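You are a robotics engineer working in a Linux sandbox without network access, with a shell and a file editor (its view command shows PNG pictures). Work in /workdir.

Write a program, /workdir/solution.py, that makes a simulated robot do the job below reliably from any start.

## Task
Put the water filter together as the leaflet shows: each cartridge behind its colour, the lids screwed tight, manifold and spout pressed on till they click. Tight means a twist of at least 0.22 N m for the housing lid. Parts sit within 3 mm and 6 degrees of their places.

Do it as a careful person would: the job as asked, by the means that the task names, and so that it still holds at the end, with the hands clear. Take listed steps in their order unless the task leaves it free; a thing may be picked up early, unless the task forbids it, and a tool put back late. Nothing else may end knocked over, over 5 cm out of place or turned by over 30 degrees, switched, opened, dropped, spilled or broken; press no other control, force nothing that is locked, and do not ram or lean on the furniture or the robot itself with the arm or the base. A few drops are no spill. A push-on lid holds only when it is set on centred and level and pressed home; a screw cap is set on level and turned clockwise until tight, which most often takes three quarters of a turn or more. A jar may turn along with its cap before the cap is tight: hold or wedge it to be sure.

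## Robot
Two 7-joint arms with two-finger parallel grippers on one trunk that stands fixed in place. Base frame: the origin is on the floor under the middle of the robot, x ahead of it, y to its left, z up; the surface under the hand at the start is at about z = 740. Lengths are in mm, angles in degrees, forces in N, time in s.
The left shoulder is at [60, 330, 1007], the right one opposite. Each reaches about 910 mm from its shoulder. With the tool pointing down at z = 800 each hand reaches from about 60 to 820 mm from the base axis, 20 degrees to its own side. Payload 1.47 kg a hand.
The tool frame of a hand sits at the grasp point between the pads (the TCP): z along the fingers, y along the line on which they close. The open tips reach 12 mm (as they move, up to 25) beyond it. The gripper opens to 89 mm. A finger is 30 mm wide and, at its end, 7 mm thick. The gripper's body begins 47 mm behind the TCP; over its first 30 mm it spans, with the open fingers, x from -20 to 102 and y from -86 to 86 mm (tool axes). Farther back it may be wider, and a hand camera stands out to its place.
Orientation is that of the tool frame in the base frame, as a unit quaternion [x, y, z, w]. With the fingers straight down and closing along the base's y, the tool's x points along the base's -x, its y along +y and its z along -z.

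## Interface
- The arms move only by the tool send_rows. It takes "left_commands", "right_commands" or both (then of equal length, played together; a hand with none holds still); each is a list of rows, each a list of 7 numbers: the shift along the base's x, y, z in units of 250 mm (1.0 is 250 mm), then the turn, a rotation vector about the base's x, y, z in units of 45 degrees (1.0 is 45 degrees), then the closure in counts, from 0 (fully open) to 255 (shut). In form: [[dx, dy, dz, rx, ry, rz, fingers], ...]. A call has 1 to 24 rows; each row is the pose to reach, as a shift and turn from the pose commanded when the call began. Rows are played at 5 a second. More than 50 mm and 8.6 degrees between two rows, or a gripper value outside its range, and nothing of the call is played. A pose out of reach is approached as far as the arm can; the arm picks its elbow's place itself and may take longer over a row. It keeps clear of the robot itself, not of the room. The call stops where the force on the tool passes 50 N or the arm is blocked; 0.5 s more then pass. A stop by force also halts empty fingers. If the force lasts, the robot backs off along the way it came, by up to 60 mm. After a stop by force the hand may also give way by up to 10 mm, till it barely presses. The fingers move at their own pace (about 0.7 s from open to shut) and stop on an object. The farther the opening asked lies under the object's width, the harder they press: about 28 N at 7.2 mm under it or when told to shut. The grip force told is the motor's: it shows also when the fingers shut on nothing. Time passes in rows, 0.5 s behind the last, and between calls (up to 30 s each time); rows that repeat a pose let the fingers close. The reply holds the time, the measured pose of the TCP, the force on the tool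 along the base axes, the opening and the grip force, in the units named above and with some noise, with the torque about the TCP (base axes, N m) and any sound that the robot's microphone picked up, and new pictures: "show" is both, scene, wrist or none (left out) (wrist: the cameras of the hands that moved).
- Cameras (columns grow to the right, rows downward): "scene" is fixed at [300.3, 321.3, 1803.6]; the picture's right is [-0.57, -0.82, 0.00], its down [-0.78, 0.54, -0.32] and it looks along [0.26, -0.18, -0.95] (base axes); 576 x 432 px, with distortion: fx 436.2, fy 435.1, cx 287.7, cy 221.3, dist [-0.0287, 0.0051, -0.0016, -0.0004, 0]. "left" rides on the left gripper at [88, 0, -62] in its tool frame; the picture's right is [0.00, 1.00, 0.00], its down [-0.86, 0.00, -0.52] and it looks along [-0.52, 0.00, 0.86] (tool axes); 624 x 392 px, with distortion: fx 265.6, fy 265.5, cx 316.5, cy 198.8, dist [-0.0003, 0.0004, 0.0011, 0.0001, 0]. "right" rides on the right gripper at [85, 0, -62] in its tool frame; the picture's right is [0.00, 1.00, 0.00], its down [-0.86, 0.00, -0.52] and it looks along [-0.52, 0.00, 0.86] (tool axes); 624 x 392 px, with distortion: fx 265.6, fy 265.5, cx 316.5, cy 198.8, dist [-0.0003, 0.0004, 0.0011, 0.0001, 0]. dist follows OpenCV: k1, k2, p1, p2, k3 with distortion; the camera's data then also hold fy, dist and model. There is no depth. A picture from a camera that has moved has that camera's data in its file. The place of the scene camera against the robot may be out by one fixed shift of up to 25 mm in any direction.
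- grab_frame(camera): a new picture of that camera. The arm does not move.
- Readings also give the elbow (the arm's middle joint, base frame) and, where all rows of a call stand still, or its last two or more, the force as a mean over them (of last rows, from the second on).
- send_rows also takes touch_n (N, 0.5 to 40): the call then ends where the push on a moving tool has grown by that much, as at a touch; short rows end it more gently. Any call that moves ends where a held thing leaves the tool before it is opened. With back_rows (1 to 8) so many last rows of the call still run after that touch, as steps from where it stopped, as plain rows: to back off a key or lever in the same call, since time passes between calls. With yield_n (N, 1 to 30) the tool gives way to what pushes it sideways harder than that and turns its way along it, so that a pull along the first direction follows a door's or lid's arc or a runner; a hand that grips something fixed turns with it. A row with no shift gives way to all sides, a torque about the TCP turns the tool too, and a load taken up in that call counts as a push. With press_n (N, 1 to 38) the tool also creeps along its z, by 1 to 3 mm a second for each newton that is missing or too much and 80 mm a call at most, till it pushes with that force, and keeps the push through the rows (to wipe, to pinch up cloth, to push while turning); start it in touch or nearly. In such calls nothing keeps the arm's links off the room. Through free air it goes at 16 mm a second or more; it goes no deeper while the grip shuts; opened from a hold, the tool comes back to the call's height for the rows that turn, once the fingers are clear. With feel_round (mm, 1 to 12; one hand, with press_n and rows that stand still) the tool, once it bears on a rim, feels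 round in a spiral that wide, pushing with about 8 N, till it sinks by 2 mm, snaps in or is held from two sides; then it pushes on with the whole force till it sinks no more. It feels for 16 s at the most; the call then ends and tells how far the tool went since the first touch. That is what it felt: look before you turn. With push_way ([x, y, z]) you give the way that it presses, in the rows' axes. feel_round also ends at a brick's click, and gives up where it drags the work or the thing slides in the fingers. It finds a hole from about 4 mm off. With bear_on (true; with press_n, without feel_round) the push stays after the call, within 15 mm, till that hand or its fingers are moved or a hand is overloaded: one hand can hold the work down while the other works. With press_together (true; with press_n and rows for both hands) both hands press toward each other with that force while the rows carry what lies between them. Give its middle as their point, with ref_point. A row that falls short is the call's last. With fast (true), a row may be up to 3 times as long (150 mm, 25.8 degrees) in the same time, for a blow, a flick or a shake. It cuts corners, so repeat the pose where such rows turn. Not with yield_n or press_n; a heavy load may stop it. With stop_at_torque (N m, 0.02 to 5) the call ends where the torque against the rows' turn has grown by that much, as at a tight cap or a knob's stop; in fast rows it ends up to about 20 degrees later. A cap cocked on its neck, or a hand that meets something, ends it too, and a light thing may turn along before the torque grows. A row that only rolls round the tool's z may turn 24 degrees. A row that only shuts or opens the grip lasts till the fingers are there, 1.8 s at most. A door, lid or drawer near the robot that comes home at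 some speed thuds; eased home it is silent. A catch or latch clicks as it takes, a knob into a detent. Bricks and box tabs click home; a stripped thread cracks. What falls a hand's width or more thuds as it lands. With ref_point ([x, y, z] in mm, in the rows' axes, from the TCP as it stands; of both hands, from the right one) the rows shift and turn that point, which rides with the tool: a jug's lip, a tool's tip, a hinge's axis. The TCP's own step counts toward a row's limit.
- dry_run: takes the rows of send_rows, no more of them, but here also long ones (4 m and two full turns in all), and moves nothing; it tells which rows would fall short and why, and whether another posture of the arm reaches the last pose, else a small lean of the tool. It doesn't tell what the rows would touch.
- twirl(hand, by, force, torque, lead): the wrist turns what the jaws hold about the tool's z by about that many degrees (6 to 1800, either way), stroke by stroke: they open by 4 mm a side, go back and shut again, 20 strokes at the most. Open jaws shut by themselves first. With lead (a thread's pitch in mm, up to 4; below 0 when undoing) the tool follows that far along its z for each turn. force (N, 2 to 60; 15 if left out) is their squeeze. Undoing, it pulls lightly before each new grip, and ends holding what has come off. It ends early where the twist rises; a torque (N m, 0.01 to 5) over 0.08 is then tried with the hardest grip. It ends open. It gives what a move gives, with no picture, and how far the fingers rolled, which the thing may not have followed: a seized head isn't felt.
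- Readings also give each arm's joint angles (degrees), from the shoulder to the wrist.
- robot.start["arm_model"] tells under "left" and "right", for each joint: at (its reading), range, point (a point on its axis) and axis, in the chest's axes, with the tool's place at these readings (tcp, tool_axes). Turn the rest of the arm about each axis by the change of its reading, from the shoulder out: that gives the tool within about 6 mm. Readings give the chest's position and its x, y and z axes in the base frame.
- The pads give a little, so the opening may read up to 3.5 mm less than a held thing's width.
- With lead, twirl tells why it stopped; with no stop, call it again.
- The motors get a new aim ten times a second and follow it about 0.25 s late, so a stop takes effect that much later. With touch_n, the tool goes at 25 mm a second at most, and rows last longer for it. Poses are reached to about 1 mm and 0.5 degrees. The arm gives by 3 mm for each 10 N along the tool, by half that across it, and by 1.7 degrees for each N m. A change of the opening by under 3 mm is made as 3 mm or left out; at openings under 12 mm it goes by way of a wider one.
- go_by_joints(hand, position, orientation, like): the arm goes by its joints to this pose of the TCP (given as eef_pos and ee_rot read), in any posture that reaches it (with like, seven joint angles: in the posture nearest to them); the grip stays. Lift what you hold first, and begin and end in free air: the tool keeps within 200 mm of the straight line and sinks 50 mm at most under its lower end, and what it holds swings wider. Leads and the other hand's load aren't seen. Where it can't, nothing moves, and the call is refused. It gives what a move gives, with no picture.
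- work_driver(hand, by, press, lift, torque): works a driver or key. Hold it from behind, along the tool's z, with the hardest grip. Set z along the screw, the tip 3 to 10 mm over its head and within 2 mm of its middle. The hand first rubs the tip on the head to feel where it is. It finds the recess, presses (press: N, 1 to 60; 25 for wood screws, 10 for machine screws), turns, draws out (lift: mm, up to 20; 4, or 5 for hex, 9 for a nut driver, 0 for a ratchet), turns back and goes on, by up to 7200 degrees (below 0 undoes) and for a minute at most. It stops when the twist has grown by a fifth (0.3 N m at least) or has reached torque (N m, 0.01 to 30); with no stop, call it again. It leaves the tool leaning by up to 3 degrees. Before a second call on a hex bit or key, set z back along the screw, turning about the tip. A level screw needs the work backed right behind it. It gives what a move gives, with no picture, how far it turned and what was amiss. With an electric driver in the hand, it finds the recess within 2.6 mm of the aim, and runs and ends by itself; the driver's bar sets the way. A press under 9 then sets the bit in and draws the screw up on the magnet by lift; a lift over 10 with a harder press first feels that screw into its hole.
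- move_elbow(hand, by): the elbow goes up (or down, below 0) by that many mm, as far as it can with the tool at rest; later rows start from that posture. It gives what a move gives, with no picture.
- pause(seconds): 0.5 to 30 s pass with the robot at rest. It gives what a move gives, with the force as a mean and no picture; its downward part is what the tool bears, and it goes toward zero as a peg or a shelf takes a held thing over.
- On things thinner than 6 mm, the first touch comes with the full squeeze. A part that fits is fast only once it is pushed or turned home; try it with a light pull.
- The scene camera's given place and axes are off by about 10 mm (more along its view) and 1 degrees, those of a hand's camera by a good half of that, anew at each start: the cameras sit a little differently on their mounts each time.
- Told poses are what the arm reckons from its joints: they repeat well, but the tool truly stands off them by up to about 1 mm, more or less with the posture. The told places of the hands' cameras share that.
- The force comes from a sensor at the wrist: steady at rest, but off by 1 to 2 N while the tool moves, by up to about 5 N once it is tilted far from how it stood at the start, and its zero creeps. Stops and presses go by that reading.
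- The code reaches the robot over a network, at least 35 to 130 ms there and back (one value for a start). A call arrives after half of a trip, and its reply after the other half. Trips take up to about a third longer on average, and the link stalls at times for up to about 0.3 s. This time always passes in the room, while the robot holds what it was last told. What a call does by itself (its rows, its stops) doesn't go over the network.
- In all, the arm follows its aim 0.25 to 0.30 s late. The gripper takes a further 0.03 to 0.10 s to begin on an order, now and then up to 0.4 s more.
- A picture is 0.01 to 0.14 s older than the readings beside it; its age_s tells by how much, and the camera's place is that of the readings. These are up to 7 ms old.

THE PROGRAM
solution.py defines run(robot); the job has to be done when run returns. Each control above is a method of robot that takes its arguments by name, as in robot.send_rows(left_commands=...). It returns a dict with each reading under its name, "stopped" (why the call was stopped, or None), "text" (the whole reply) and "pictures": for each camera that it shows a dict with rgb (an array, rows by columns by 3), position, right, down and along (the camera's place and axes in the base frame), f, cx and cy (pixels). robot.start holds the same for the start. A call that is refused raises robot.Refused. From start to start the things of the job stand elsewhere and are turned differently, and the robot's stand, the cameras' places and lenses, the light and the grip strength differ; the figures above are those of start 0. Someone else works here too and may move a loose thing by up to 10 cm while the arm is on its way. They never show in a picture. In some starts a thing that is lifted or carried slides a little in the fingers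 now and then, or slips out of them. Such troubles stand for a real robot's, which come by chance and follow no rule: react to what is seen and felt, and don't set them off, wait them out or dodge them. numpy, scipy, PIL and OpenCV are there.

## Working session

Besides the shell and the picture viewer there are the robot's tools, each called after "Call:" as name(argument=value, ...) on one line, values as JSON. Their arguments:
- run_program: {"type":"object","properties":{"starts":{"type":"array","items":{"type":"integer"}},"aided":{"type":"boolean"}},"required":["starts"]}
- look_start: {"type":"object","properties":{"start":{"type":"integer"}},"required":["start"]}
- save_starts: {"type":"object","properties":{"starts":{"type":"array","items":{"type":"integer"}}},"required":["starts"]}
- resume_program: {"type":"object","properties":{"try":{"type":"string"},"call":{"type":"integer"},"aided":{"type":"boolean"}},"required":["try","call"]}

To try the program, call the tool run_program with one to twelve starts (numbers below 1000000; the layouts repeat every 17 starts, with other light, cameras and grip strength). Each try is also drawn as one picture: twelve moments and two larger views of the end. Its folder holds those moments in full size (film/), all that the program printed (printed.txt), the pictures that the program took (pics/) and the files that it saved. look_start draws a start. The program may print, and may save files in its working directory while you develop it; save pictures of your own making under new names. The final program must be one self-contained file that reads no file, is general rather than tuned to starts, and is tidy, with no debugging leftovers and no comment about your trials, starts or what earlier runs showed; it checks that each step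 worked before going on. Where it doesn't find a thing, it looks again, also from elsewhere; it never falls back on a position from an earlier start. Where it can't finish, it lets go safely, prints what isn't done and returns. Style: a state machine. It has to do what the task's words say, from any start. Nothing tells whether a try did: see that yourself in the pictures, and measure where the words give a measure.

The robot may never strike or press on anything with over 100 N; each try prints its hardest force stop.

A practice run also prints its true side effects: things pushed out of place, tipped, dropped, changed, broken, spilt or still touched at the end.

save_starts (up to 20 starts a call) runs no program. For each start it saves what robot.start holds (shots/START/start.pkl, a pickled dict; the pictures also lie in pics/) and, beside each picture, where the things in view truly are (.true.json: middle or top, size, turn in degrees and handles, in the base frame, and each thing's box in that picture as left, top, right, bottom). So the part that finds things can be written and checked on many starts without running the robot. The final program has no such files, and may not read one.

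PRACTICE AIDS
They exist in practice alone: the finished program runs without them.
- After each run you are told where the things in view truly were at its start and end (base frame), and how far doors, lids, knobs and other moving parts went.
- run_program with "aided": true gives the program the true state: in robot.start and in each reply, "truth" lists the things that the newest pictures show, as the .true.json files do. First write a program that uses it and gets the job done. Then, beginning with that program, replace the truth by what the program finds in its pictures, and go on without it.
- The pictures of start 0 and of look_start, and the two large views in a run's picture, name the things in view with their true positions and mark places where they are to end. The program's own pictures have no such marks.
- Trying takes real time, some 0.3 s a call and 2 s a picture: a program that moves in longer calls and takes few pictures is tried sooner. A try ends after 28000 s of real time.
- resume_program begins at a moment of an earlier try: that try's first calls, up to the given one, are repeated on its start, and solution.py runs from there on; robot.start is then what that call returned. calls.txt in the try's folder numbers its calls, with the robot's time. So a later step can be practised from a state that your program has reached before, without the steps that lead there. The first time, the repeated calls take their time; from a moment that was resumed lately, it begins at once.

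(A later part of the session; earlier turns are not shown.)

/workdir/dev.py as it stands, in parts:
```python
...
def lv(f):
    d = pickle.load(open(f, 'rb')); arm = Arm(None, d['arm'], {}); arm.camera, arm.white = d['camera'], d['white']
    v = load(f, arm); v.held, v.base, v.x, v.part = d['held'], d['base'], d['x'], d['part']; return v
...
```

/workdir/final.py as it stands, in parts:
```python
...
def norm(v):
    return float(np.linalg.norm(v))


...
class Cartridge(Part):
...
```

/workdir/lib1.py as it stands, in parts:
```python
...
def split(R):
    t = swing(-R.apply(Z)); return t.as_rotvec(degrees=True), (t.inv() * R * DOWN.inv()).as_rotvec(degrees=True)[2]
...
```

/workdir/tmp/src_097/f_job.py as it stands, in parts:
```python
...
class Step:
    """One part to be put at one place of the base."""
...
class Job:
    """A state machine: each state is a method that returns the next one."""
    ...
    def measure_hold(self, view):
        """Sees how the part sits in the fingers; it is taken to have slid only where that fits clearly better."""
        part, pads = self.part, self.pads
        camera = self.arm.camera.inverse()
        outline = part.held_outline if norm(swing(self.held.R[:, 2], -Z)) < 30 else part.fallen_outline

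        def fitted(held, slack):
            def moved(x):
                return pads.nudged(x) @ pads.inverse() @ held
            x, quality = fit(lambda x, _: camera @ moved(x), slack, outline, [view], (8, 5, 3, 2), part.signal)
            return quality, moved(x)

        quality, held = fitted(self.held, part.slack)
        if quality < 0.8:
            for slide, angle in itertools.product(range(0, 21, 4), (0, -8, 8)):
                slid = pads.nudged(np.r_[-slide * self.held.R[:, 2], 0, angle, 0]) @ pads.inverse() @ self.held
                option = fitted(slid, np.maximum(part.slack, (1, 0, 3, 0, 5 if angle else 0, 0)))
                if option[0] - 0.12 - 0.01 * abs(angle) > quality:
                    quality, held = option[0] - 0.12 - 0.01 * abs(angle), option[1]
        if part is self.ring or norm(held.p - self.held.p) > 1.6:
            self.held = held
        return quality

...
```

View /workdir/tmp/a.png

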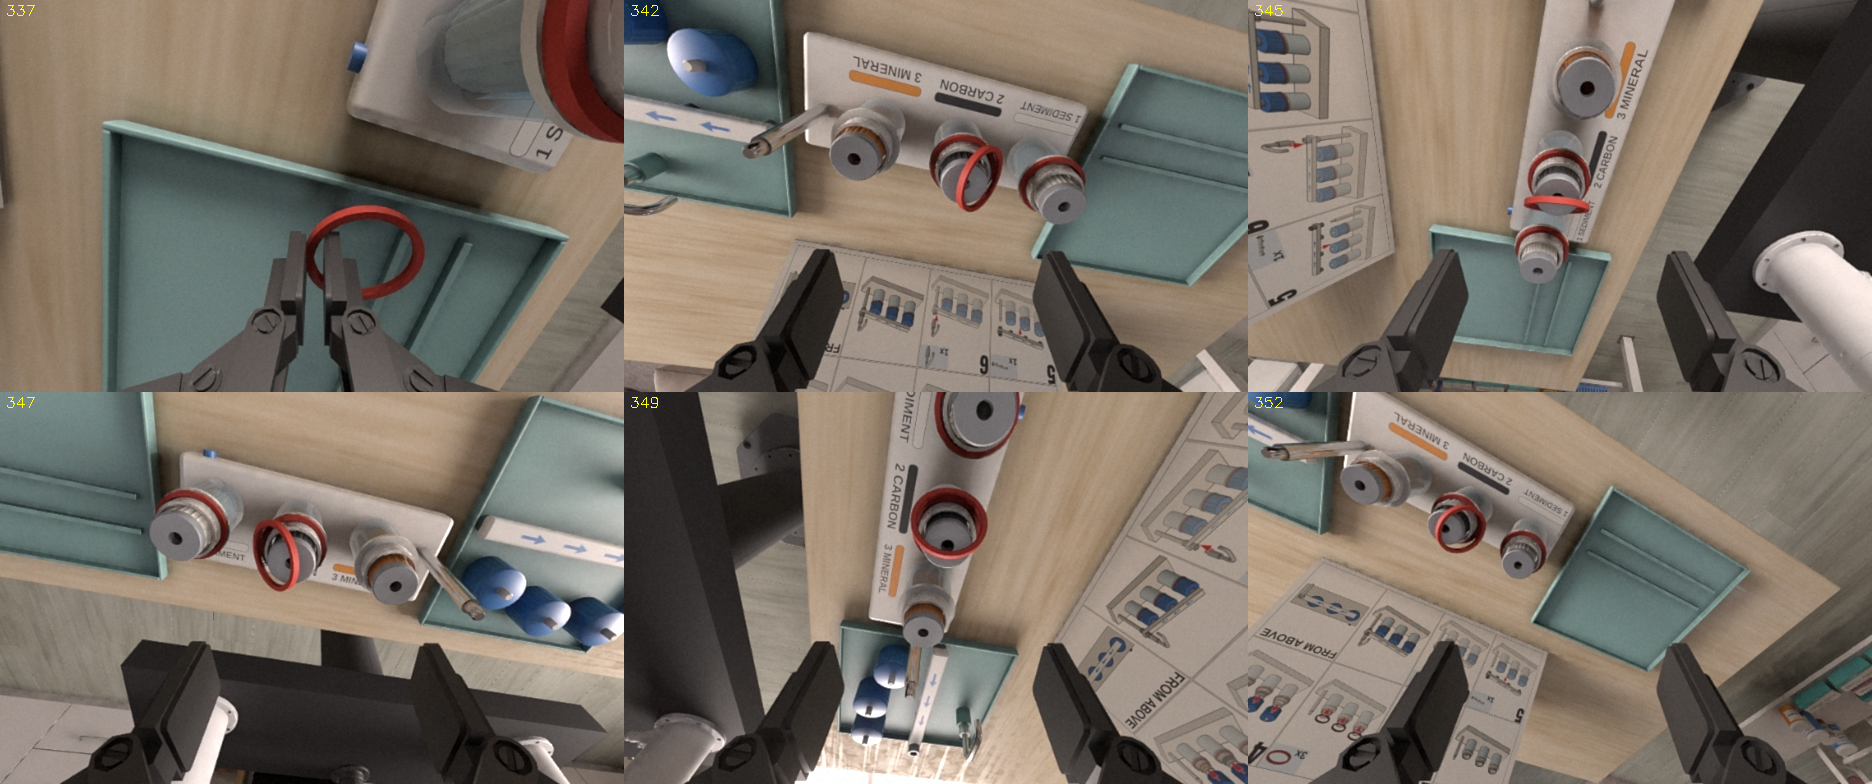

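```bash
cd /workdir && cat > t40.py <<'E'
# measure_hold on all saved align views
import sys, types
from multiprocessing import Pool
from dev import *
import src.f_job as J
KEY={'white cartridge': 'sediment', 'black cartridge': 'carbon', 'orange cartridge': 'mineral', 'lid': 'housing lid'}
def one(f):
    try: v=lv(f)
    except Exception as e: return None
    if v.held is None or not v.truth or v.part=='spout': return None
    part=Cartridge(v.part.split()[0]) if 'cartridge' in v.part else {'lid':Lid,'manifold':Manifold,'sealing ring':Ring}[v.part]()
    job=Job.__new__(Job); job.arm=v.arm; job.step=Step(part,0); job.held=v.held
    q=job.measure_hold(v)
    c={'Cartridge':[0,0,50],'Ring':[0,0,0],'Lid':[0,0,26.5],'Manifold':[0,0,21]}[type(part).__name__]
    T=[t for t in v.truth if KEY.get(v.part,v.part) in t['name']]
    if not T: return None
    b=v.tool@v.held@np.array(c,float); a=v.tool@job.held@np.array(c,float)
    t=min(T,key=lambda t:norm(b-t['centre']))
    if norm(b-t['centre'])>30: return None
    return f,type(part).__name__,b-t['centre'],a-t['centre'],(v.tool@job.held).tilt-t['tilt'],q
if __name__=='__main__':
    fs=[f for f in sorted(glob.glob('runs/0[5-9]*/v*_align_*.pkl'))]
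    with Pool(os.cpu_count()) as p: R=[r for r in p.map(one,fs,8) if r]
    for k in ('Cartridge','Ring','Lid','Manifold'):
        S=[r for r in R if r[1]==k]
        print(k,len(S),'before >3.2:',sum(abs(r[2]).max()>3.2 for r in S),'after >3.2:',sum(abs(r[3]).max()>3.2 for r in S),'tilt>3:',sum(abs(r[4])>3 for r in S))
        if len(sys.argv)>1:
            for r in S:
                if abs(r[3]).max()>3.2 or (abs(r[4])>3 and k!='Ring'): print('  ',r[0][5:-4],r[2].round(1),r[3].round(1),round(r[4],1),round(r[5],2))
E
nproc; time python t40.py; sed -i 's/itertools.product(range(0, 21, 4), (0, -8, 8))/itertools.product(range(-12, 21, 4), (0, -8, 8))/' src/f_job.py; python t40.py v
```

```text
2multiprocessing.pool.RemoteTraceback: 
"""
Traceback (most recent call last):
  File "/workdir/t40.py", line 13, in one
    q=job.measure_hold(v)
  File "/workdir/src/f_job.py", line 587, in measure_hold
    if part is self.ring or norm(held.p - self.held.p) > 1.6:
               ^^^^^^^^^
AttributeError: 'Job' object has no attribute 'ring'
"""

The above exception was the direct cause of the following exception:

Traceback (most recent call last):
  File "/workdir/t40.py", line 23, in <module>
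    with Pool(os.cpu_count()) as p: R=[r for r in p.map(one,fs,8) if r]
                                                  ~~~~~^^^^^^^^^^
AttributeError: 'Job' object has no attribute 'ring'

real	0m3.394s
user	0m5.466s
sys	0m0.611s
multiprocessing.pool.RemoteTraceback: 
"""
Traceback (most recent call last):
  File "/workdir/t40.py", line 13, in one
    q=job.measure_hold(v)
  File "/workdir/src/f_job.py", line 587, in measure_hold
    if part is self.ring or norm(held.p - self.held.p) > 1.6:
               ^^^^^^^^^
AttributeError: 'Job' object has no attribute 'ring'
"""

The above exception was the direct cause of the following exception:

Traceback (most recent call last):
  File "/workdir/t40.py", line 23, in <module>
    with Pool(os.cpu_count()) as p: R=[r for r in p.map(one,fs,8) if r]
                                                  ~~~~~^^^^^^^^^^
AttributeError: 'Job' object has no attribute 'ring'
```

```bash
cd /workdir; ls; wc -l src/*; cat stub.sh; cat build.py; cat ed.py
```

```text
__pycache__
ba.py
bm.py
build.py
collect.py
dev.py
devrun.py
dr.py
dr.sh
e.py
ed.py
fallback_036.py
fallback_062.py
fallback_090.py
final.py
fit0.py
geo.py
lib0.py
lib1.py
log.txt
main0.py
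p1.py
p2.py
p3.py
p4.py
p5.py
p6.py
p7.py
p8.py
pics
rs.py
runs
shots
show.py
sm.sh
solution.py
src
st.sh
st2.sh
start0
stub.sh
t.py
t10.py
t11.py
t12.py
t13.py
t14.py
t15.py
t16.py
t17.py
t18.py
t19.py
t2.py
t20.py
t21.py
t22.py
t23.py
t24.py
t25.py
t26.py
t27.py
t28.py
t29.py
t3.py
t30.py
t31.py
t32.py
t33.py
t34.py
t35.py
t36.py
t37.py
t38.py
t39.py
t4.py
t40.py
t5.py
t6.py
t7.py
t8.py
t9.py
tmp
tr.py
      0 src/__pycache__
    268 src/a_motion.py
    207 src/b_vision.py
     88 src/c_base.py
    602 src/d_parts.py
     58 src/e_plan.py
    891 src/f_job.py
   2114 total
#!/bin/sh
printf "import sys; sys.path.insert(0,'/workdir'); import devrun\ndef run(robot): devrun.run(robot$1)\n" > /workdir/solution.py
import glob
out = []
for f in sorted(glob.glob('src/[a-z]_*.py')):
    t = ''.join(l for l in open(f) if not l.rstrip().endswith('# dev')).strip('\n')
    out.append(t)
open('final.py', 'w').write('\n\n\n'.join(out) + '\n')
def sub(f, a, b):
    f = [g for g in __import__('glob').glob('/workdir/src/%s_*.py' % f)][0] if len(f) == 1 else f
    t = open(f).read(); assert t.count(a) == 1, (f, a, t.count(a)); open(f, 'w').write(t.replace(a, b))
def cut(f, a, z, b):
    f = [g for g in __import__('glob').glob('/workdir/src/%s_*.py' % f)][0] if len(f) == 1 else f
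    t = open(f).read(); assert t.count(a) == 1, (f, a, t.count(a)); i = t.index(a); j = t.index(z, i + 1) if z else len(t); open(f, 'w').write(t[:i] + b + t[j:])wc: src/__pycache__: Is a directory
```

```bash
cd /workdir; cat src/a_motion.py
```

```text
"""Puts the water filter together: cartridges, sealing rings, lids, manifold, spout.

Lengths are in mm, angles in degrees, forces in N. Every part's own frame has its origin in the
middle of its foot and z along its axis.
"""
import collections
import contextlib
import functools
import itertools
import math

import cv2
import numpy as np
from scipy.optimize import least_squares
from scipy.spatial.transform import Rotation

TABLE = 740.0
X, Y, Z = np.eye(3)


class Trouble(Exception):
    """A step did not work."""


# ---------------------------------------------------------------------------------------------
# Geometry
# ---------------------------------------------------------------------------------------------

def norm(v):
    return float(np.linalg.norm(v))


def unit(v):
    return np.asarray(v, float) / max(norm(v), 1e-9)


def turn(vector):
    """Rotation matrix of a rotation vector in degrees."""
    return cv2.Rodrigues(np.radians(np.asarray(vector, float)))[0]


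def turn_vector(matrix):
    return Rotation.from_matrix(matrix).as_rotvec(degrees=True)


def swing(a, b):
    """Rotation vector of the shortest turn from direction a to direction b."""
    axis = np.cross(a, b)
    return unit(axis) * math.degrees(math.atan2(norm(axis), np.dot(a, b)))


def bearing(v):
    return math.degrees(math.atan2(v[1], v[0]))


def heading(angle):
    return np.array([math.cos(math.radians(angle)), math.sin(math.radians(angle)), 0.0])


def wrap(angle):
    return (angle + 180) % 360 - 180


class Pose:
    """A rigid placement; `a @ b` chains two of them, `a @ points` carries points."""

    def __init__(self, p=(0, 0, 0), R=np.eye(3)):
        self.p, self.R = np.array(p, float), R

    def __matmul__(self, other):
        if isinstance(other, Pose):
            return Pose(self @ other.p, self.R @ other.R)
        return np.asarray(other, float) @ self.R.T + self.p

    def __add__(self, shift):
        return Pose(self.p + shift, self.R)

    def inverse(self):
        return Pose(-self.p @ self.R, self.R.T)

    def nudged(self, step):
        """Shifted by step[:3] and turned about its origin by step[3:], in the outer axes."""
        return Pose(self.p + step[:3], turn(step[3:]) @ self.R)

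    def at_height(self, z):
        return Pose([self.p[0], self.p[1], z], self.R)

    @property
    def tilt(self):
        return norm(swing(Z, self.R[:, 2]))


DOWN = np.diag([-1.0, 1.0, -1.0])


def attitude(yaw, lean=(0, 0, 0)):
    """The tool pointing down, turned by yaw and then leaned by a level rotation vector."""
    return turn(lean) @ turn(Z * yaw) @ DOWN


def yaw_and_lean(R):
    lean = swing(Z, -R[:, 2])
    return bearing(turn(-lean) @ -R[:, 0]), lean


# ---------------------------------------------------------------------------------------------
# The robot
# ---------------------------------------------------------------------------------------------

FULLY_OPEN = 88.7
CAMERA = Pose([87, 0, -62], turn(Y * -31.15) @ turn(Z * 90))
TWISTS = (28, 322)
LOOKOUT_HEIGHT = 1070.0


def tip_length(opening):
    """How far the finger tips stand beyond the TCP."""
    return float(np.interp(opening, [0, 5.4, 18.7, 33.3, 47.3, 61.2, 74.8, 88.7],
                           [23.7, 24.3, 24.4, 24.1, 22.7, 20.3, 16.8, 11.6]))


class Arm:
    """One arm with its gripper and its camera.

    Its twist is the tool's yaw as the wrist feels it: counted from the line that leads away from
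    the shoulder, in the sense in which the last joint has room.
    """

    def __init__(self, robot, name, readings):
        self.robot, self.name, self.readings = robot, name, readings
        self.side = 1 if name == 'left' else -1
        self.shoulder = np.array([60.0, 330.0 * self.side, 1007.0])
        self.home = Pose([520, self.shoulder[1], LOOKOUT_HEIGHT], attitude(60 * self.side))
        self.width = FULLY_OPEN
        self.camera = CAMERA
        self.white = np.full(3, 160, np.float32)
        self.clicked = False

    def read(self, what):
        return self.readings[f'{self.name}_{what}']

    @property
    def pose(self):
        return Pose(self.read('eef_pos'), Rotation.from_quat(self.read('ee_rot')).as_matrix())

    @property
    def opening(self):
        return self.read('opening')

    @property
    def force(self):
        return np.array(self.read('ft_force'), float)

    def azimuth(self, point):
        return bearing(point - self.shoulder)

    def yaw_for(self, twist, point):
        return self.azimuth(point) + self.side * twist

    def twist(self, pose):
        return self.side * (yaw_and_lean(pose.R)[0] - self.azimuth(pose.p)) % 360

    def spare_reach(self, pose):
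        """How much farther the wrist could stretch than this pose asks."""
        axis = pose.R[:, 2]
        flange = pose.p - 247 * axis - self.shoulder
        wrist = flange - 76 * unit(flange - axis * np.dot(flange, axis))
        return 648 - norm(wrist)

    def within_reach(self, pose):
        """The pose, drawn toward the shoulder as far as need be."""
        inward = -heading(self.azimuth(pose.p))
        for _ in range(80):
            if self.spare_reach(pose) >= 0:
                break
            pose = pose + inward * 5
        return pose

    def command(self, control, **options):
        try:
            reply = getattr(self.robot, control)(**options)
        except self.robot.Refused as refusal:
            raise Trouble(f'the robot refused a move ({refusal})') from refusal
        self.readings.update(reply)
        self.clicked |= any(sound in str(reply.get('heard')) for sound in ('snap', 'click'))
        return reply

    def send(self, steps, **options):
        """Plays (shift, turn vector) steps, all counted from the pose last commanded."""
        count = int(np.clip(round((FULLY_OPEN - self.width) / 0.347), 0, 255))
        rows = [[float(x) for x in (*np.divide(shift, 250), *np.divide(angle, 45))] + [count]
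                for shift, angle in steps]
        return self.command('send_rows', **{f'{self.name}_commands': rows}, **options)

    def stay(self, rows=1, **options):
        return self.send([(np.zeros(3), np.zeros(3))] * rows, **options)

    def set_width(self, width):
        self.width = width
        self.stay(2)

    def way_to(self, goal, stride):
        """Poses in a straight line from here to a goal, with the wrist rolling the way it has room."""
        start = self.pose
        (yaw, lean), (_, last_lean) = yaw_and_lean(start.R), yaw_and_lean(goal.R)
        twist = self.twist(start)
        twist += 360 * round((self.read('joint angles')[6] + 165 - twist) / 360)
        last_twist = (self.twist(goal) + 10) % 360 - 10
        roll = self.side * (last_twist - twist) + self.azimuth(goal.p) - self.azimuth(start.p)
        count = math.ceil(max(norm(goal.p - start.p) / stride,
                              math.hypot(roll, norm(last_lean - lean)) / 7.5, 1))
        return [Pose(start.p + (goal.p - start.p) * share,
                     attitude(yaw + roll * share, lean + (last_lean - lean) * share))
                for share in np.arange(count + 1) / count]

    def follow(self, way, **options):
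        """Moves through poses, the first being the present one; tells whether it got through."""
        for first in range(0, len(way) - 1, 22):
            start, *leg = way[first:first + 23]
            steps = [(pose.p - start.p, turn_vector(pose.R @ start.R.T)) for pose in leg]
            if self.send(steps, **options)['stopped'] or norm(self.pose.p - leg[-1].p) > 25:
                return False
        return True

    def go(self, goal, stride=40.0, **options):
        return self.follow(self.way_to(goal, stride), **options)

    @property
    def wound(self):
        """Whether the elbow has crept round the arm, which would run the shoulder into its stop."""
        return abs(self.read('joint angles')[2]) > 30

    def unwind(self):
        """Goes home by the joints, in the usual posture."""
        with contextlib.suppress(Trouble):
            self.command('go_by_joints', hand=self.name, position=self.home.p.tolist(),
                         orientation=Rotation.from_matrix(self.home.R).as_quat().tolist(),
                         like=[0, 0, 0, 100, 0, 80, self.twist(self.home) - 165])

    def settle(self, goal, point=np.zeros(3)):
        """Moves to a pose until a point that rides with the tool is closely in its place."""
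        for _ in range(4):
            self.go(goal)
            if norm(self.pose @ point - goal @ point) < 0.4:
                break

    def lower(self, goal, force, stride=2.0):
        """Feels its way to a pose; gives the distance that was left when it met something."""
        for _ in range(3):
            before = self.pose.p
            if self.go(goal, stride, touch_n=force) or norm(self.pose.p - before) < 0.7:
                break
        return norm(goal.p - self.pose.p)

    def press(self):
        """Pushes down until something clicks, steering against side forces; then eases off."""
        start, rest = self.pose.p, self.force
        inward = -heading(self.azimuth(start))
        pushed = np.zeros(3)
        for _ in range(24):
            force = self.force - rest
            if self.clicked or norm(force) > 44 or start[2] - self.pose.p[2] > 12:
                break
            step = force * [0.4, 0.4, 0] + 0.43 * inward - 3 * Z
            pushed += step
            if self.send([(step, np.zeros(3))] * 2)['stopped']:
                return
        self.send([(self.pose.p - start - pushed, np.zeros(3))] * 2)
```

```bash
cd /workdir; cat src/b_vision.py
```

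```text
from src.a_motion import *  # dev


def box_corners(low, high):
    return np.array(list(itertools.product(*zip(low, high))), float)


def gripper_pieces(opening):
    """The gripper and the wrist as convex pieces in the tool frame: fingers and their links first."""
    half, tip = opening / 2, tip_length(opening)
    elbow = np.interp(opening, [0, 44, 88], [50, 71, 87]), -np.interp(opening, [0, 44, 88], [40, 48, 70])
    pieces = []
    for side in (1, -1):
        flip = np.array([1, side, 1])
        pieces.append(flip * box_corners([-15, half, tip - 10], [15, half + 7, tip]))
        pieces.append(flip * box_corners([-15, half, tip - 42], [15, half + 14, tip - 10]))
        pieces.append(flip * np.array([(x, *corner) for x in (-12, 12) for corner in
                                       ((half + 15, tip - 40), elbow, (50, elbow[1] - 25), (half - 2, -47),
                                        (half, tip - 40))]))
    pieces.append(box_corners([-30, -54, -160], [32, 54, -47]))
    pieces.append(box_corners([74, -14, -100], [112, 14, -62]))
    pieces.append(box_corners([-58, -18, -120], [-30, 18, -80]))
    pieces.append(box_corners([-50, -50, -330], [50, 50, -160]))
    return pieces


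# ---------------------------------------------------------------------------------------------
# Pictures
# ---------------------------------------------------------------------------------------------

def ramp(x, low, high):
    return np.clip((x - low) / (high - low), 0, 1)


class View:
    """A hand camera's picture, with the tool's pose when it was taken."""

    def __init__(self, picture, arm):
        self.arm = arm
        axes = np.array([picture['right'], picture['down'], picture['along']], float).T
        self.tool = Pose(arm.pose.p, Rotation.from_matrix(axes @ CAMERA.R.T).as_matrix())
        self.rgb = cv2.GaussianBlur(np.asarray(picture['rgb'], np.float32), (0, 0), 0.6)
        self.focus = np.array([picture['f'], picture.get('fy', picture['f'])], float)
        self.middle = np.array([picture['cx'], picture['cy']], float)
        self.distortion = np.array(picture.get('dist', np.zeros(5)), float)
        self.clear = np.zeros(self.rgb.shape[:2], np.float32)       # 1 where the room is in sight
        self.clear[3:-3, 3:-3] = 1
        for piece in gripper_pieces(arm.opening)[:6]:
            self.hide(arm.camera.inverse() @ piece)

    @property
    def camera(self):
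        return self.tool @ self.arm.camera

    def pixels(self, points):
        """Where points given in the camera's frame show in the picture."""
        depth = np.maximum(points[..., 2], 1.0)
        x, y = np.clip(points[..., 0] / depth, -3, 3), np.clip(points[..., 1] / depth, -3, 3)
        k1, k2, p1, p2, _ = self.distortion
        r2 = x * x + y * y
        scale = 1 + r2 * (k1 + k2 * r2)
        return np.stack([x * scale + 2 * p1 * x * y + p2 * (r2 + 2 * x * x),
                         y * scale + 2 * p2 * x * y + p1 * (r2 + 2 * y * y)], -1) * self.focus + self.middle

    def project(self, points):
        return self.pixels(self.camera.inverse() @ points)

    def sample(self, image, pixels):
        flat = pixels.reshape(-1, 2).astype(np.float32)
        padded = np.resize(flat, (-(-len(flat) // 512), 512, 2))
        values = cv2.remap(image, padded, None, cv2.INTER_LINEAR)
        return values.reshape(-1, *image.shape[2:])[:len(flat)].reshape(pixels.shape[:-1] + image.shape[2:])

    def maps(self):
        """How far each pixel is of each colour, from 0 to 1."""
        rgb = cv2.GaussianBlur(self.rgb, (0, 0), 0.5) / self.arm.white + 0.02
        light = rgb[..., 1]
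        r, b = np.log(rgb[..., 0] / light), np.log(rgb[..., 2] / light)
        tint = np.hypot(r + 0.02, b - 0.03)
        red = ramp(r + b, 0.2, 0.55) * ramp(rgb[..., 0], 0.1, 0.2)
        grey = np.log(light)
        return {'red': cv2.dilate(red, np.ones((3, 3))),
                'redness': (self.rgb / self.arm.white) @ np.float32([150, -250, 100]),
                'tealness': (self.rgb / self.arm.white) @ np.float32([-150, 150, 0]),
                'orange': ramp(-b, 0.25, 0.4) * ramp(r, 0.15, 0.25),
                'blue': ramp(b, 0.12, 0.25) * ramp(-r, 0.15, 0.3),
                'bluish': cv2.dilate(ramp(b, 0.06, 0.12) * ramp(b - r, 0.15, 0.3), np.ones((3, 3))),
                'teal': ramp(-r - np.abs(b), 0.06, 0.14),
                'white': ramp(-tint, -0.14, -0.09) * ramp(light, 0.36, 0.5),
                'black': ramp(-tint, -0.25, -0.15) * ramp(-light, -0.7, -0.58),
                'slate': cv2.dilate(cv2.blur(ramp(b - r, 0.02, 0.07) * ramp(-tint, -0.16, -0.11), (3, 3)),
                                    np.ones((5, 5))),
                'hole': ramp(cv2.dilate(grey, np.ones((9, 9))) - grey, 0.25, 0.6),
                'metal': cv2.dilate(ramp(cv2.morphologyEx(grey, cv2.MORPH_GRADIENT, np.ones((5, 5))), 0.15, 0.35)
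                                    * ramp(r, -0.12, -0.04) * ramp(-np.abs(b), -0.25, -0.15), np.ones((5, 5))),
                'vivid': (self.rgb / self.arm.white) @ np.float32([[80, 300, 0], [80, -300, -300], [80, 0, 300]]),
                'rgb': self.rgb}

    def hide(self, corners):
        """Rules out what lies behind a convex thing, given in the camera's frame."""
        hull = cv2.convexHull(self.pixels(corners).astype(np.int32))
        cv2.fillConvexPoly(self.clear, hull, 0)
        cv2.polylines(self.clear, [hull], True, 0, 5)


def look(arm):
    """A picture, taken after a still row so that the arm is at rest."""
    return View(arm.stay(show='wrist')['pictures'][arm.name], arm)


def level_grid(middle, radius, step):
    """Points on a level square; rows run along y and columns along x."""
    span = np.arange(-radius, radius + step / 2, step)
    return middle + span[None, :, None] * X + span[:, None, None] * Y


# ---------------------------------------------------------------------------------------------
# Fitting outlines to edges
# ---------------------------------------------------------------------------------------------
# An outline is an array with one row for each point: its place, and the way the edge runs there.

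def circle(middle, radius, count=32, facing=0.0, spread=180.0):
    angles = np.radians(facing + spread * (2 * (np.arange(count) + 0.5) / count - 1))
    c, s = np.cos(angles), np.sin(angles)
    return np.c_[np.add(middle, radius * np.c_[c, s, 0 * c]), -s, c, 0 * c]


def line(a, b, count=8):
    return np.c_[np.linspace(a, b, count), np.tile(unit(np.subtract(b, a)), (count, 1))]


def flanks(foot, radius, height, eye, count=8):
    """The two lines along which an upright cylinder is seen to end."""
    way = eye - foot
    half = math.degrees(math.acos(min(radius / max(norm(way[:2]), 1e-6), 1.0)))
    ends = [foot + radius * heading(bearing(way) + sign * half) for sign in (1, -1)]
    return np.vstack([line(end, end + Z * height, count) for end in ends])


def cylinder(radius, height, eye):
    """The border of an upright cylinder against what lies behind it."""
    ends = [circle(Z * z, radius, 12, bearing(eye) + 180 * beyond, 65)
            for z, beyond in ((0, eye[2] < 0), (height, eye[2] > height))]
    return np.vstack([*ends, flanks(Z * 5, radius, height - 10, eye, round(height / 7))])


def find_edges(view, place, outline, reach, signal):
    """The strongest edge within `reach` pixels of each outline point.

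    A signal of one channel counts only where it is higher to the left of the outline.
    """
    points = outline[:, :3]
    at = view.pixels(place @ points)
    along = view.pixels(place @ (points + 0.1 * outline[:, 3:])) - at
    along /= np.maximum(np.linalg.norm(along, axis=1, keepdims=True), 1e-9)
    across = along[:, ::-1] * [-1, 1]
    offsets = np.arange(-reach - 1, reach + 1.01, 0.5)
    spots = at[:, None] + offsets[:, None] * across[:, None]
    profile = sum(view.sample(view.maps[signal], spots + k * along[:, None]) for k in (-1, 0, 1)) / 3
    profile = profile.reshape(len(at), len(offsets), -1)
    fall = profile[:, :-2] - profile[:, 2:]
    slope = fall[..., 0] if fall.shape[2] == 1 else np.linalg.norm(fall, axis=2)
    before, here, after = slope[:, :-2], slope[:, 1:-1], slope[:, 2:]
    offsets = offsets[2:-2]
    worth = here * ((here >= before) & (here > after)) * np.exp(-0.7 * (offsets / reach) ** 2)
    rows, best = np.arange(len(at)), worth.argmax(1)
    before, here, after = before[rows, best], here[rows, best], after[rows, best]
    offset = offsets[best] + 0.25 * (after - before) / np.maximum(2 * here - before - after, 1e-6)
    seen = view.sample(view.clear, at) > 0.5
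    found = seen & (worth[rows, best] > 2.5)
    return points[found], (at + offset[:, None] * across)[found], across[found], seen.sum()


def fit(placing, spread, outline, views, reaches=(5, 3, 2, 1.5), signal='rgb'):
    """Adjusts some unknowns until an outline lies on the pictures' edges.

    placing(x, view) is the thing's pose in that view's camera, spread the doubt of each unknown
    and outline(eye) the thing's edges as seen from a point in its own frame. Gives the unknowns
    and the share of the outline that lies on an edge.
    """
    spread = np.array(spread, float)
    free = np.eye(len(spread))[spread > 0] * spread
    y = np.zeros(len(free))

    def misses(y):
        return np.concatenate([((view.pixels(placing(y @ free, view) @ points) - at) * across).sum(1)
                               for view, (points, at, across, _) in zip(views, edges)])

    for reach in reaches:
        places = [placing(y @ free, view) for view in views]
        edges = [find_edges(view, place, outline(place.inverse().p), reach, signal)
                 for view, place in zip(views, places)]
        scale = 0.25 * reach
        for _ in range(5):
            miss = misses(y)
            slopes = np.array([misses(y + 1e-3 * e) - miss for e in np.eye(len(y))]) / 1e-3
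            weighted = slopes / (1 + (miss / scale) ** 2)
            y = y - np.linalg.solve(weighted @ slopes.T + np.eye(len(y)), weighted @ miss + y)
    seen = sum(edge[3] for edge in edges)
    return y @ free, np.sum(np.abs(misses(y)) < 0.7) / max(seen, 30)


def refine(pose, spread, outline, views, **options):
    """Fits the pose of a thing at rest."""
    step, quality = fit(lambda x, view: view.camera.inverse() @ pose.nudged(x), spread, outline, views, **options)
    return pose.nudged(step), quality
```

```bash
cd /workdir; cat src/c_base.py; cat src/e_plan.py
```

```text
from src.b_vision import *  # dev


# ---------------------------------------------------------------------------------------------
# The base: x runs toward the riser, y away from the labels
# ---------------------------------------------------------------------------------------------

SLOTS = (-105.0, -20.0, 65.0)
AXIS_Y, RISER_X = 7.0, 125.0
LABEL_Y, LABEL_Z = -33.15, 30.4
NECK_TOP, FLANGE_TOP = 112.0, 96.0


def label_outline(eye=None):
    """The black and the orange bar."""
    parts = []
    for x in SLOTS[1:]:
        for sign in (1, -1):
            y = LABEL_Y + 4.78 * sign
            parts.append(line([x - 30, y, LABEL_Z], [x + 30, y, LABEL_Z], 10))
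            parts.append(circle([x + 30.65 * sign, LABEL_Y, LABEL_Z], 4.78, 5, 90 - 90 * sign, 25))
    return np.vstack(parts)


def bare_base_outline(eye):
    parts = [label_outline()]
    for x in SLOTS:
        middle = np.array([x, AXIS_Y, NECK_TOP])
        parts += [circle(middle, 19.55, 28), circle(middle, 23.45, 14, bearing(middle - eye), 70)]
    return np.vstack(parts)


def spot_base(view, around, radius):
    """Rough poses of the base: wherever a black and an orange bar lie in line on something pale."""
    step = 1.5
    grid = level_grid(np.array([around[0], around[1], TABLE + LABEL_Z]), radius, step)
    plan = view.sample(view.rgb, view.project(grid))
    blue = plan[..., 2]
    ground = cv2.morphologyEx(blue, cv2.MORPH_CLOSE, cv2.getStructuringElement(cv2.MORPH_ELLIPSE, (13, 13)))
    marks = cv2.morphologyEx((blue < 0.62 * ground).astype(np.uint8), cv2.MORPH_OPEN, np.ones((3, 3)))
    count, labels, stats, _ = cv2.connectedComponentsWithStats(marks)
    bars = []
    for k in range(1, count):
        if 350 < stats[k, cv2.CC_STAT_AREA] * step ** 2 < 1200:
            points = grid[labels == k]
            spreads, axes = np.linalg.eigh(np.cov(points.T))
            if 16 < math.sqrt(spreads[2]) < 25 and spreads[1] < 20:
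                colour = plan[labels == k].mean(0)
                bars.append((points.mean(0), axes[:, 2], colour[0] / colour[2]))
    poses = []
    for (black, a, dull), (orange, b, bright) in itertools.permutations(bars, 2):
        way = unit(orange - black)
        if 74 < norm(orange - black) < 96 and min(abs(way @ a), abs(way @ b)) > 0.98 and bright > 1.6 * dull:
            labels = Pose((black + orange) / 2, turn(Z * bearing(way)))
            poses.append(labels @ Pose([-np.mean(SLOTS[1:]), -LABEL_Y, -LABEL_Z]))
    return poses


def calibrate(arm, views, base):
    """Finds how the hand's camera really sits, and the base, from several views of the base."""
    edges = []
    for view in views:
        for rough in spot_base(view, base.p, 220)[:1]:
            pose, quality = refine(rough, (6, 6, 15, 0, 0, 2), label_outline, [view])
            if quality > 0.6:
                points = label_outline()[:, :3]
                edges.append((view, points, view.project(pose @ points)))
    if len(edges) < 3:
        raise Trouble('the base is not seen well enough')
    spread = np.array([20, 20, 0, 0, 0, 3, 10, 10, 10, 0.7, 0.7, 0.7])
    camera = arm.camera

    def placing(x, view):
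        return (view.tool @ camera.nudged(x[6:])).inverse() @ base.nudged(x[:6])

    def misses(y):
        return np.concatenate([(view.pixels(placing(y * spread, view) @ points) - at).ravel() / 5
                               for view, points, at in edges] + [y])

    x = least_squares(misses, np.zeros(12), loss='soft_l1').x * spread
    base, camera = base.nudged(x[:6]), camera.nudged(x[6:])
    x, quality = fit(placing, spread / 2, bare_base_outline, views, (3, 2, 1.5, 1.5))
    base, arm.camera = base.nudged(x[:6]), camera.nudged(x[6:])
    plate = base @ [(x, y, LABEL_Z) for x in range(-55, 100, 5) for y in (-25, -52)]
    arm.white = np.median(np.vstack([view.sample(view.rgb, view.project(plate)) for view in views]), 0)
    for view in views:
        del view.maps
    return base, quality
from src.d_parts import *  # dev


# ---------------------------------------------------------------------------------------------
# Keeping clear
# ---------------------------------------------------------------------------------------------
# An obstacle is an upright block with rounded corners: x, y, yaw, half length, half width, radius, top.

def block(pose, x, y, half_length, half_width, top, radius=0.0):
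    return [*(pose @ [x, y, 0])[:2], bearing(pose.R[:, 0]), half_length, half_width, radius, top]


def tray_blocks(tray, rails):
    blocks = [block(tray, 0, 0, 133, 133, TRAY_FLOOR)]
    for side in (133, -133):
        blocks += [block(tray, side, 0, 2, 135, TRAY_RIM), block(tray, 0, side, 135, 2, TRAY_RIM)]
    if rails:
        blocks += [block(tray, 0, y, 114, 2.5, TRAY_FLOOR + 8) for y in (-35, -75)]
    return blocks


def base_blocks(base):
    return ([block(base, 0, -2, 146, 56, TABLE + 34), block(base, RISER_X, AXIS_Y, 0, 0, TABLE + 157, 7)]
            + [block(base, x, AXIS_Y, 0, 0, TABLE + NECK_TOP, 30) for x in SLOTS])


def leaflet_blocks(leaflet):
    return [block(leaflet, 0, 96 + 0.36 * (top - 30), 222, 100, TABLE + top) for top in range(30, 271, 30)]


def part_blocks(part, pose):
    return [[x, y, 0, 0, 0, radius, z + 1.15 * radius]
            for (x, y, z), radius in zip(pose @ part.bulk[:, :3], part.bulk[:, 3])]


def room(blocks, points):
    """How far the points stay beside all blocks that reach up to them."""
    points = points[points[:, 2] < max(block[6] for block in blocks)]
    if not len(points):
        return 50.0
    if points[:, 2].min() < TABLE - 0.3:
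        return 0.0
    high = np.array(blocks)[:, 6] > points[:, 2:] + 0.3
    return float(np.where(high, side_gaps(blocks, points), 50.0).min())


@functools.lru_cache
def gripper_points(opening):
    """Points all over the gripper, in the tool frame."""
    points = []
    for k, piece in enumerate(gripper_pieces(opening)):
        for a, b in itertools.combinations(piece, 2):
            points.append(np.linspace(a, b, 2 + int(norm(a - b) / (4 if k in (0, 3) else 12 if k < 9 else 30))))
    return np.unique(np.vstack(points).round(1), axis=0)


def in_range(arm, tool):
    return arm.spare_reach(tool) >= 0 and TWISTS[0] - 0.5 <= arm.twist(tool) <= TWISTS[1]
```

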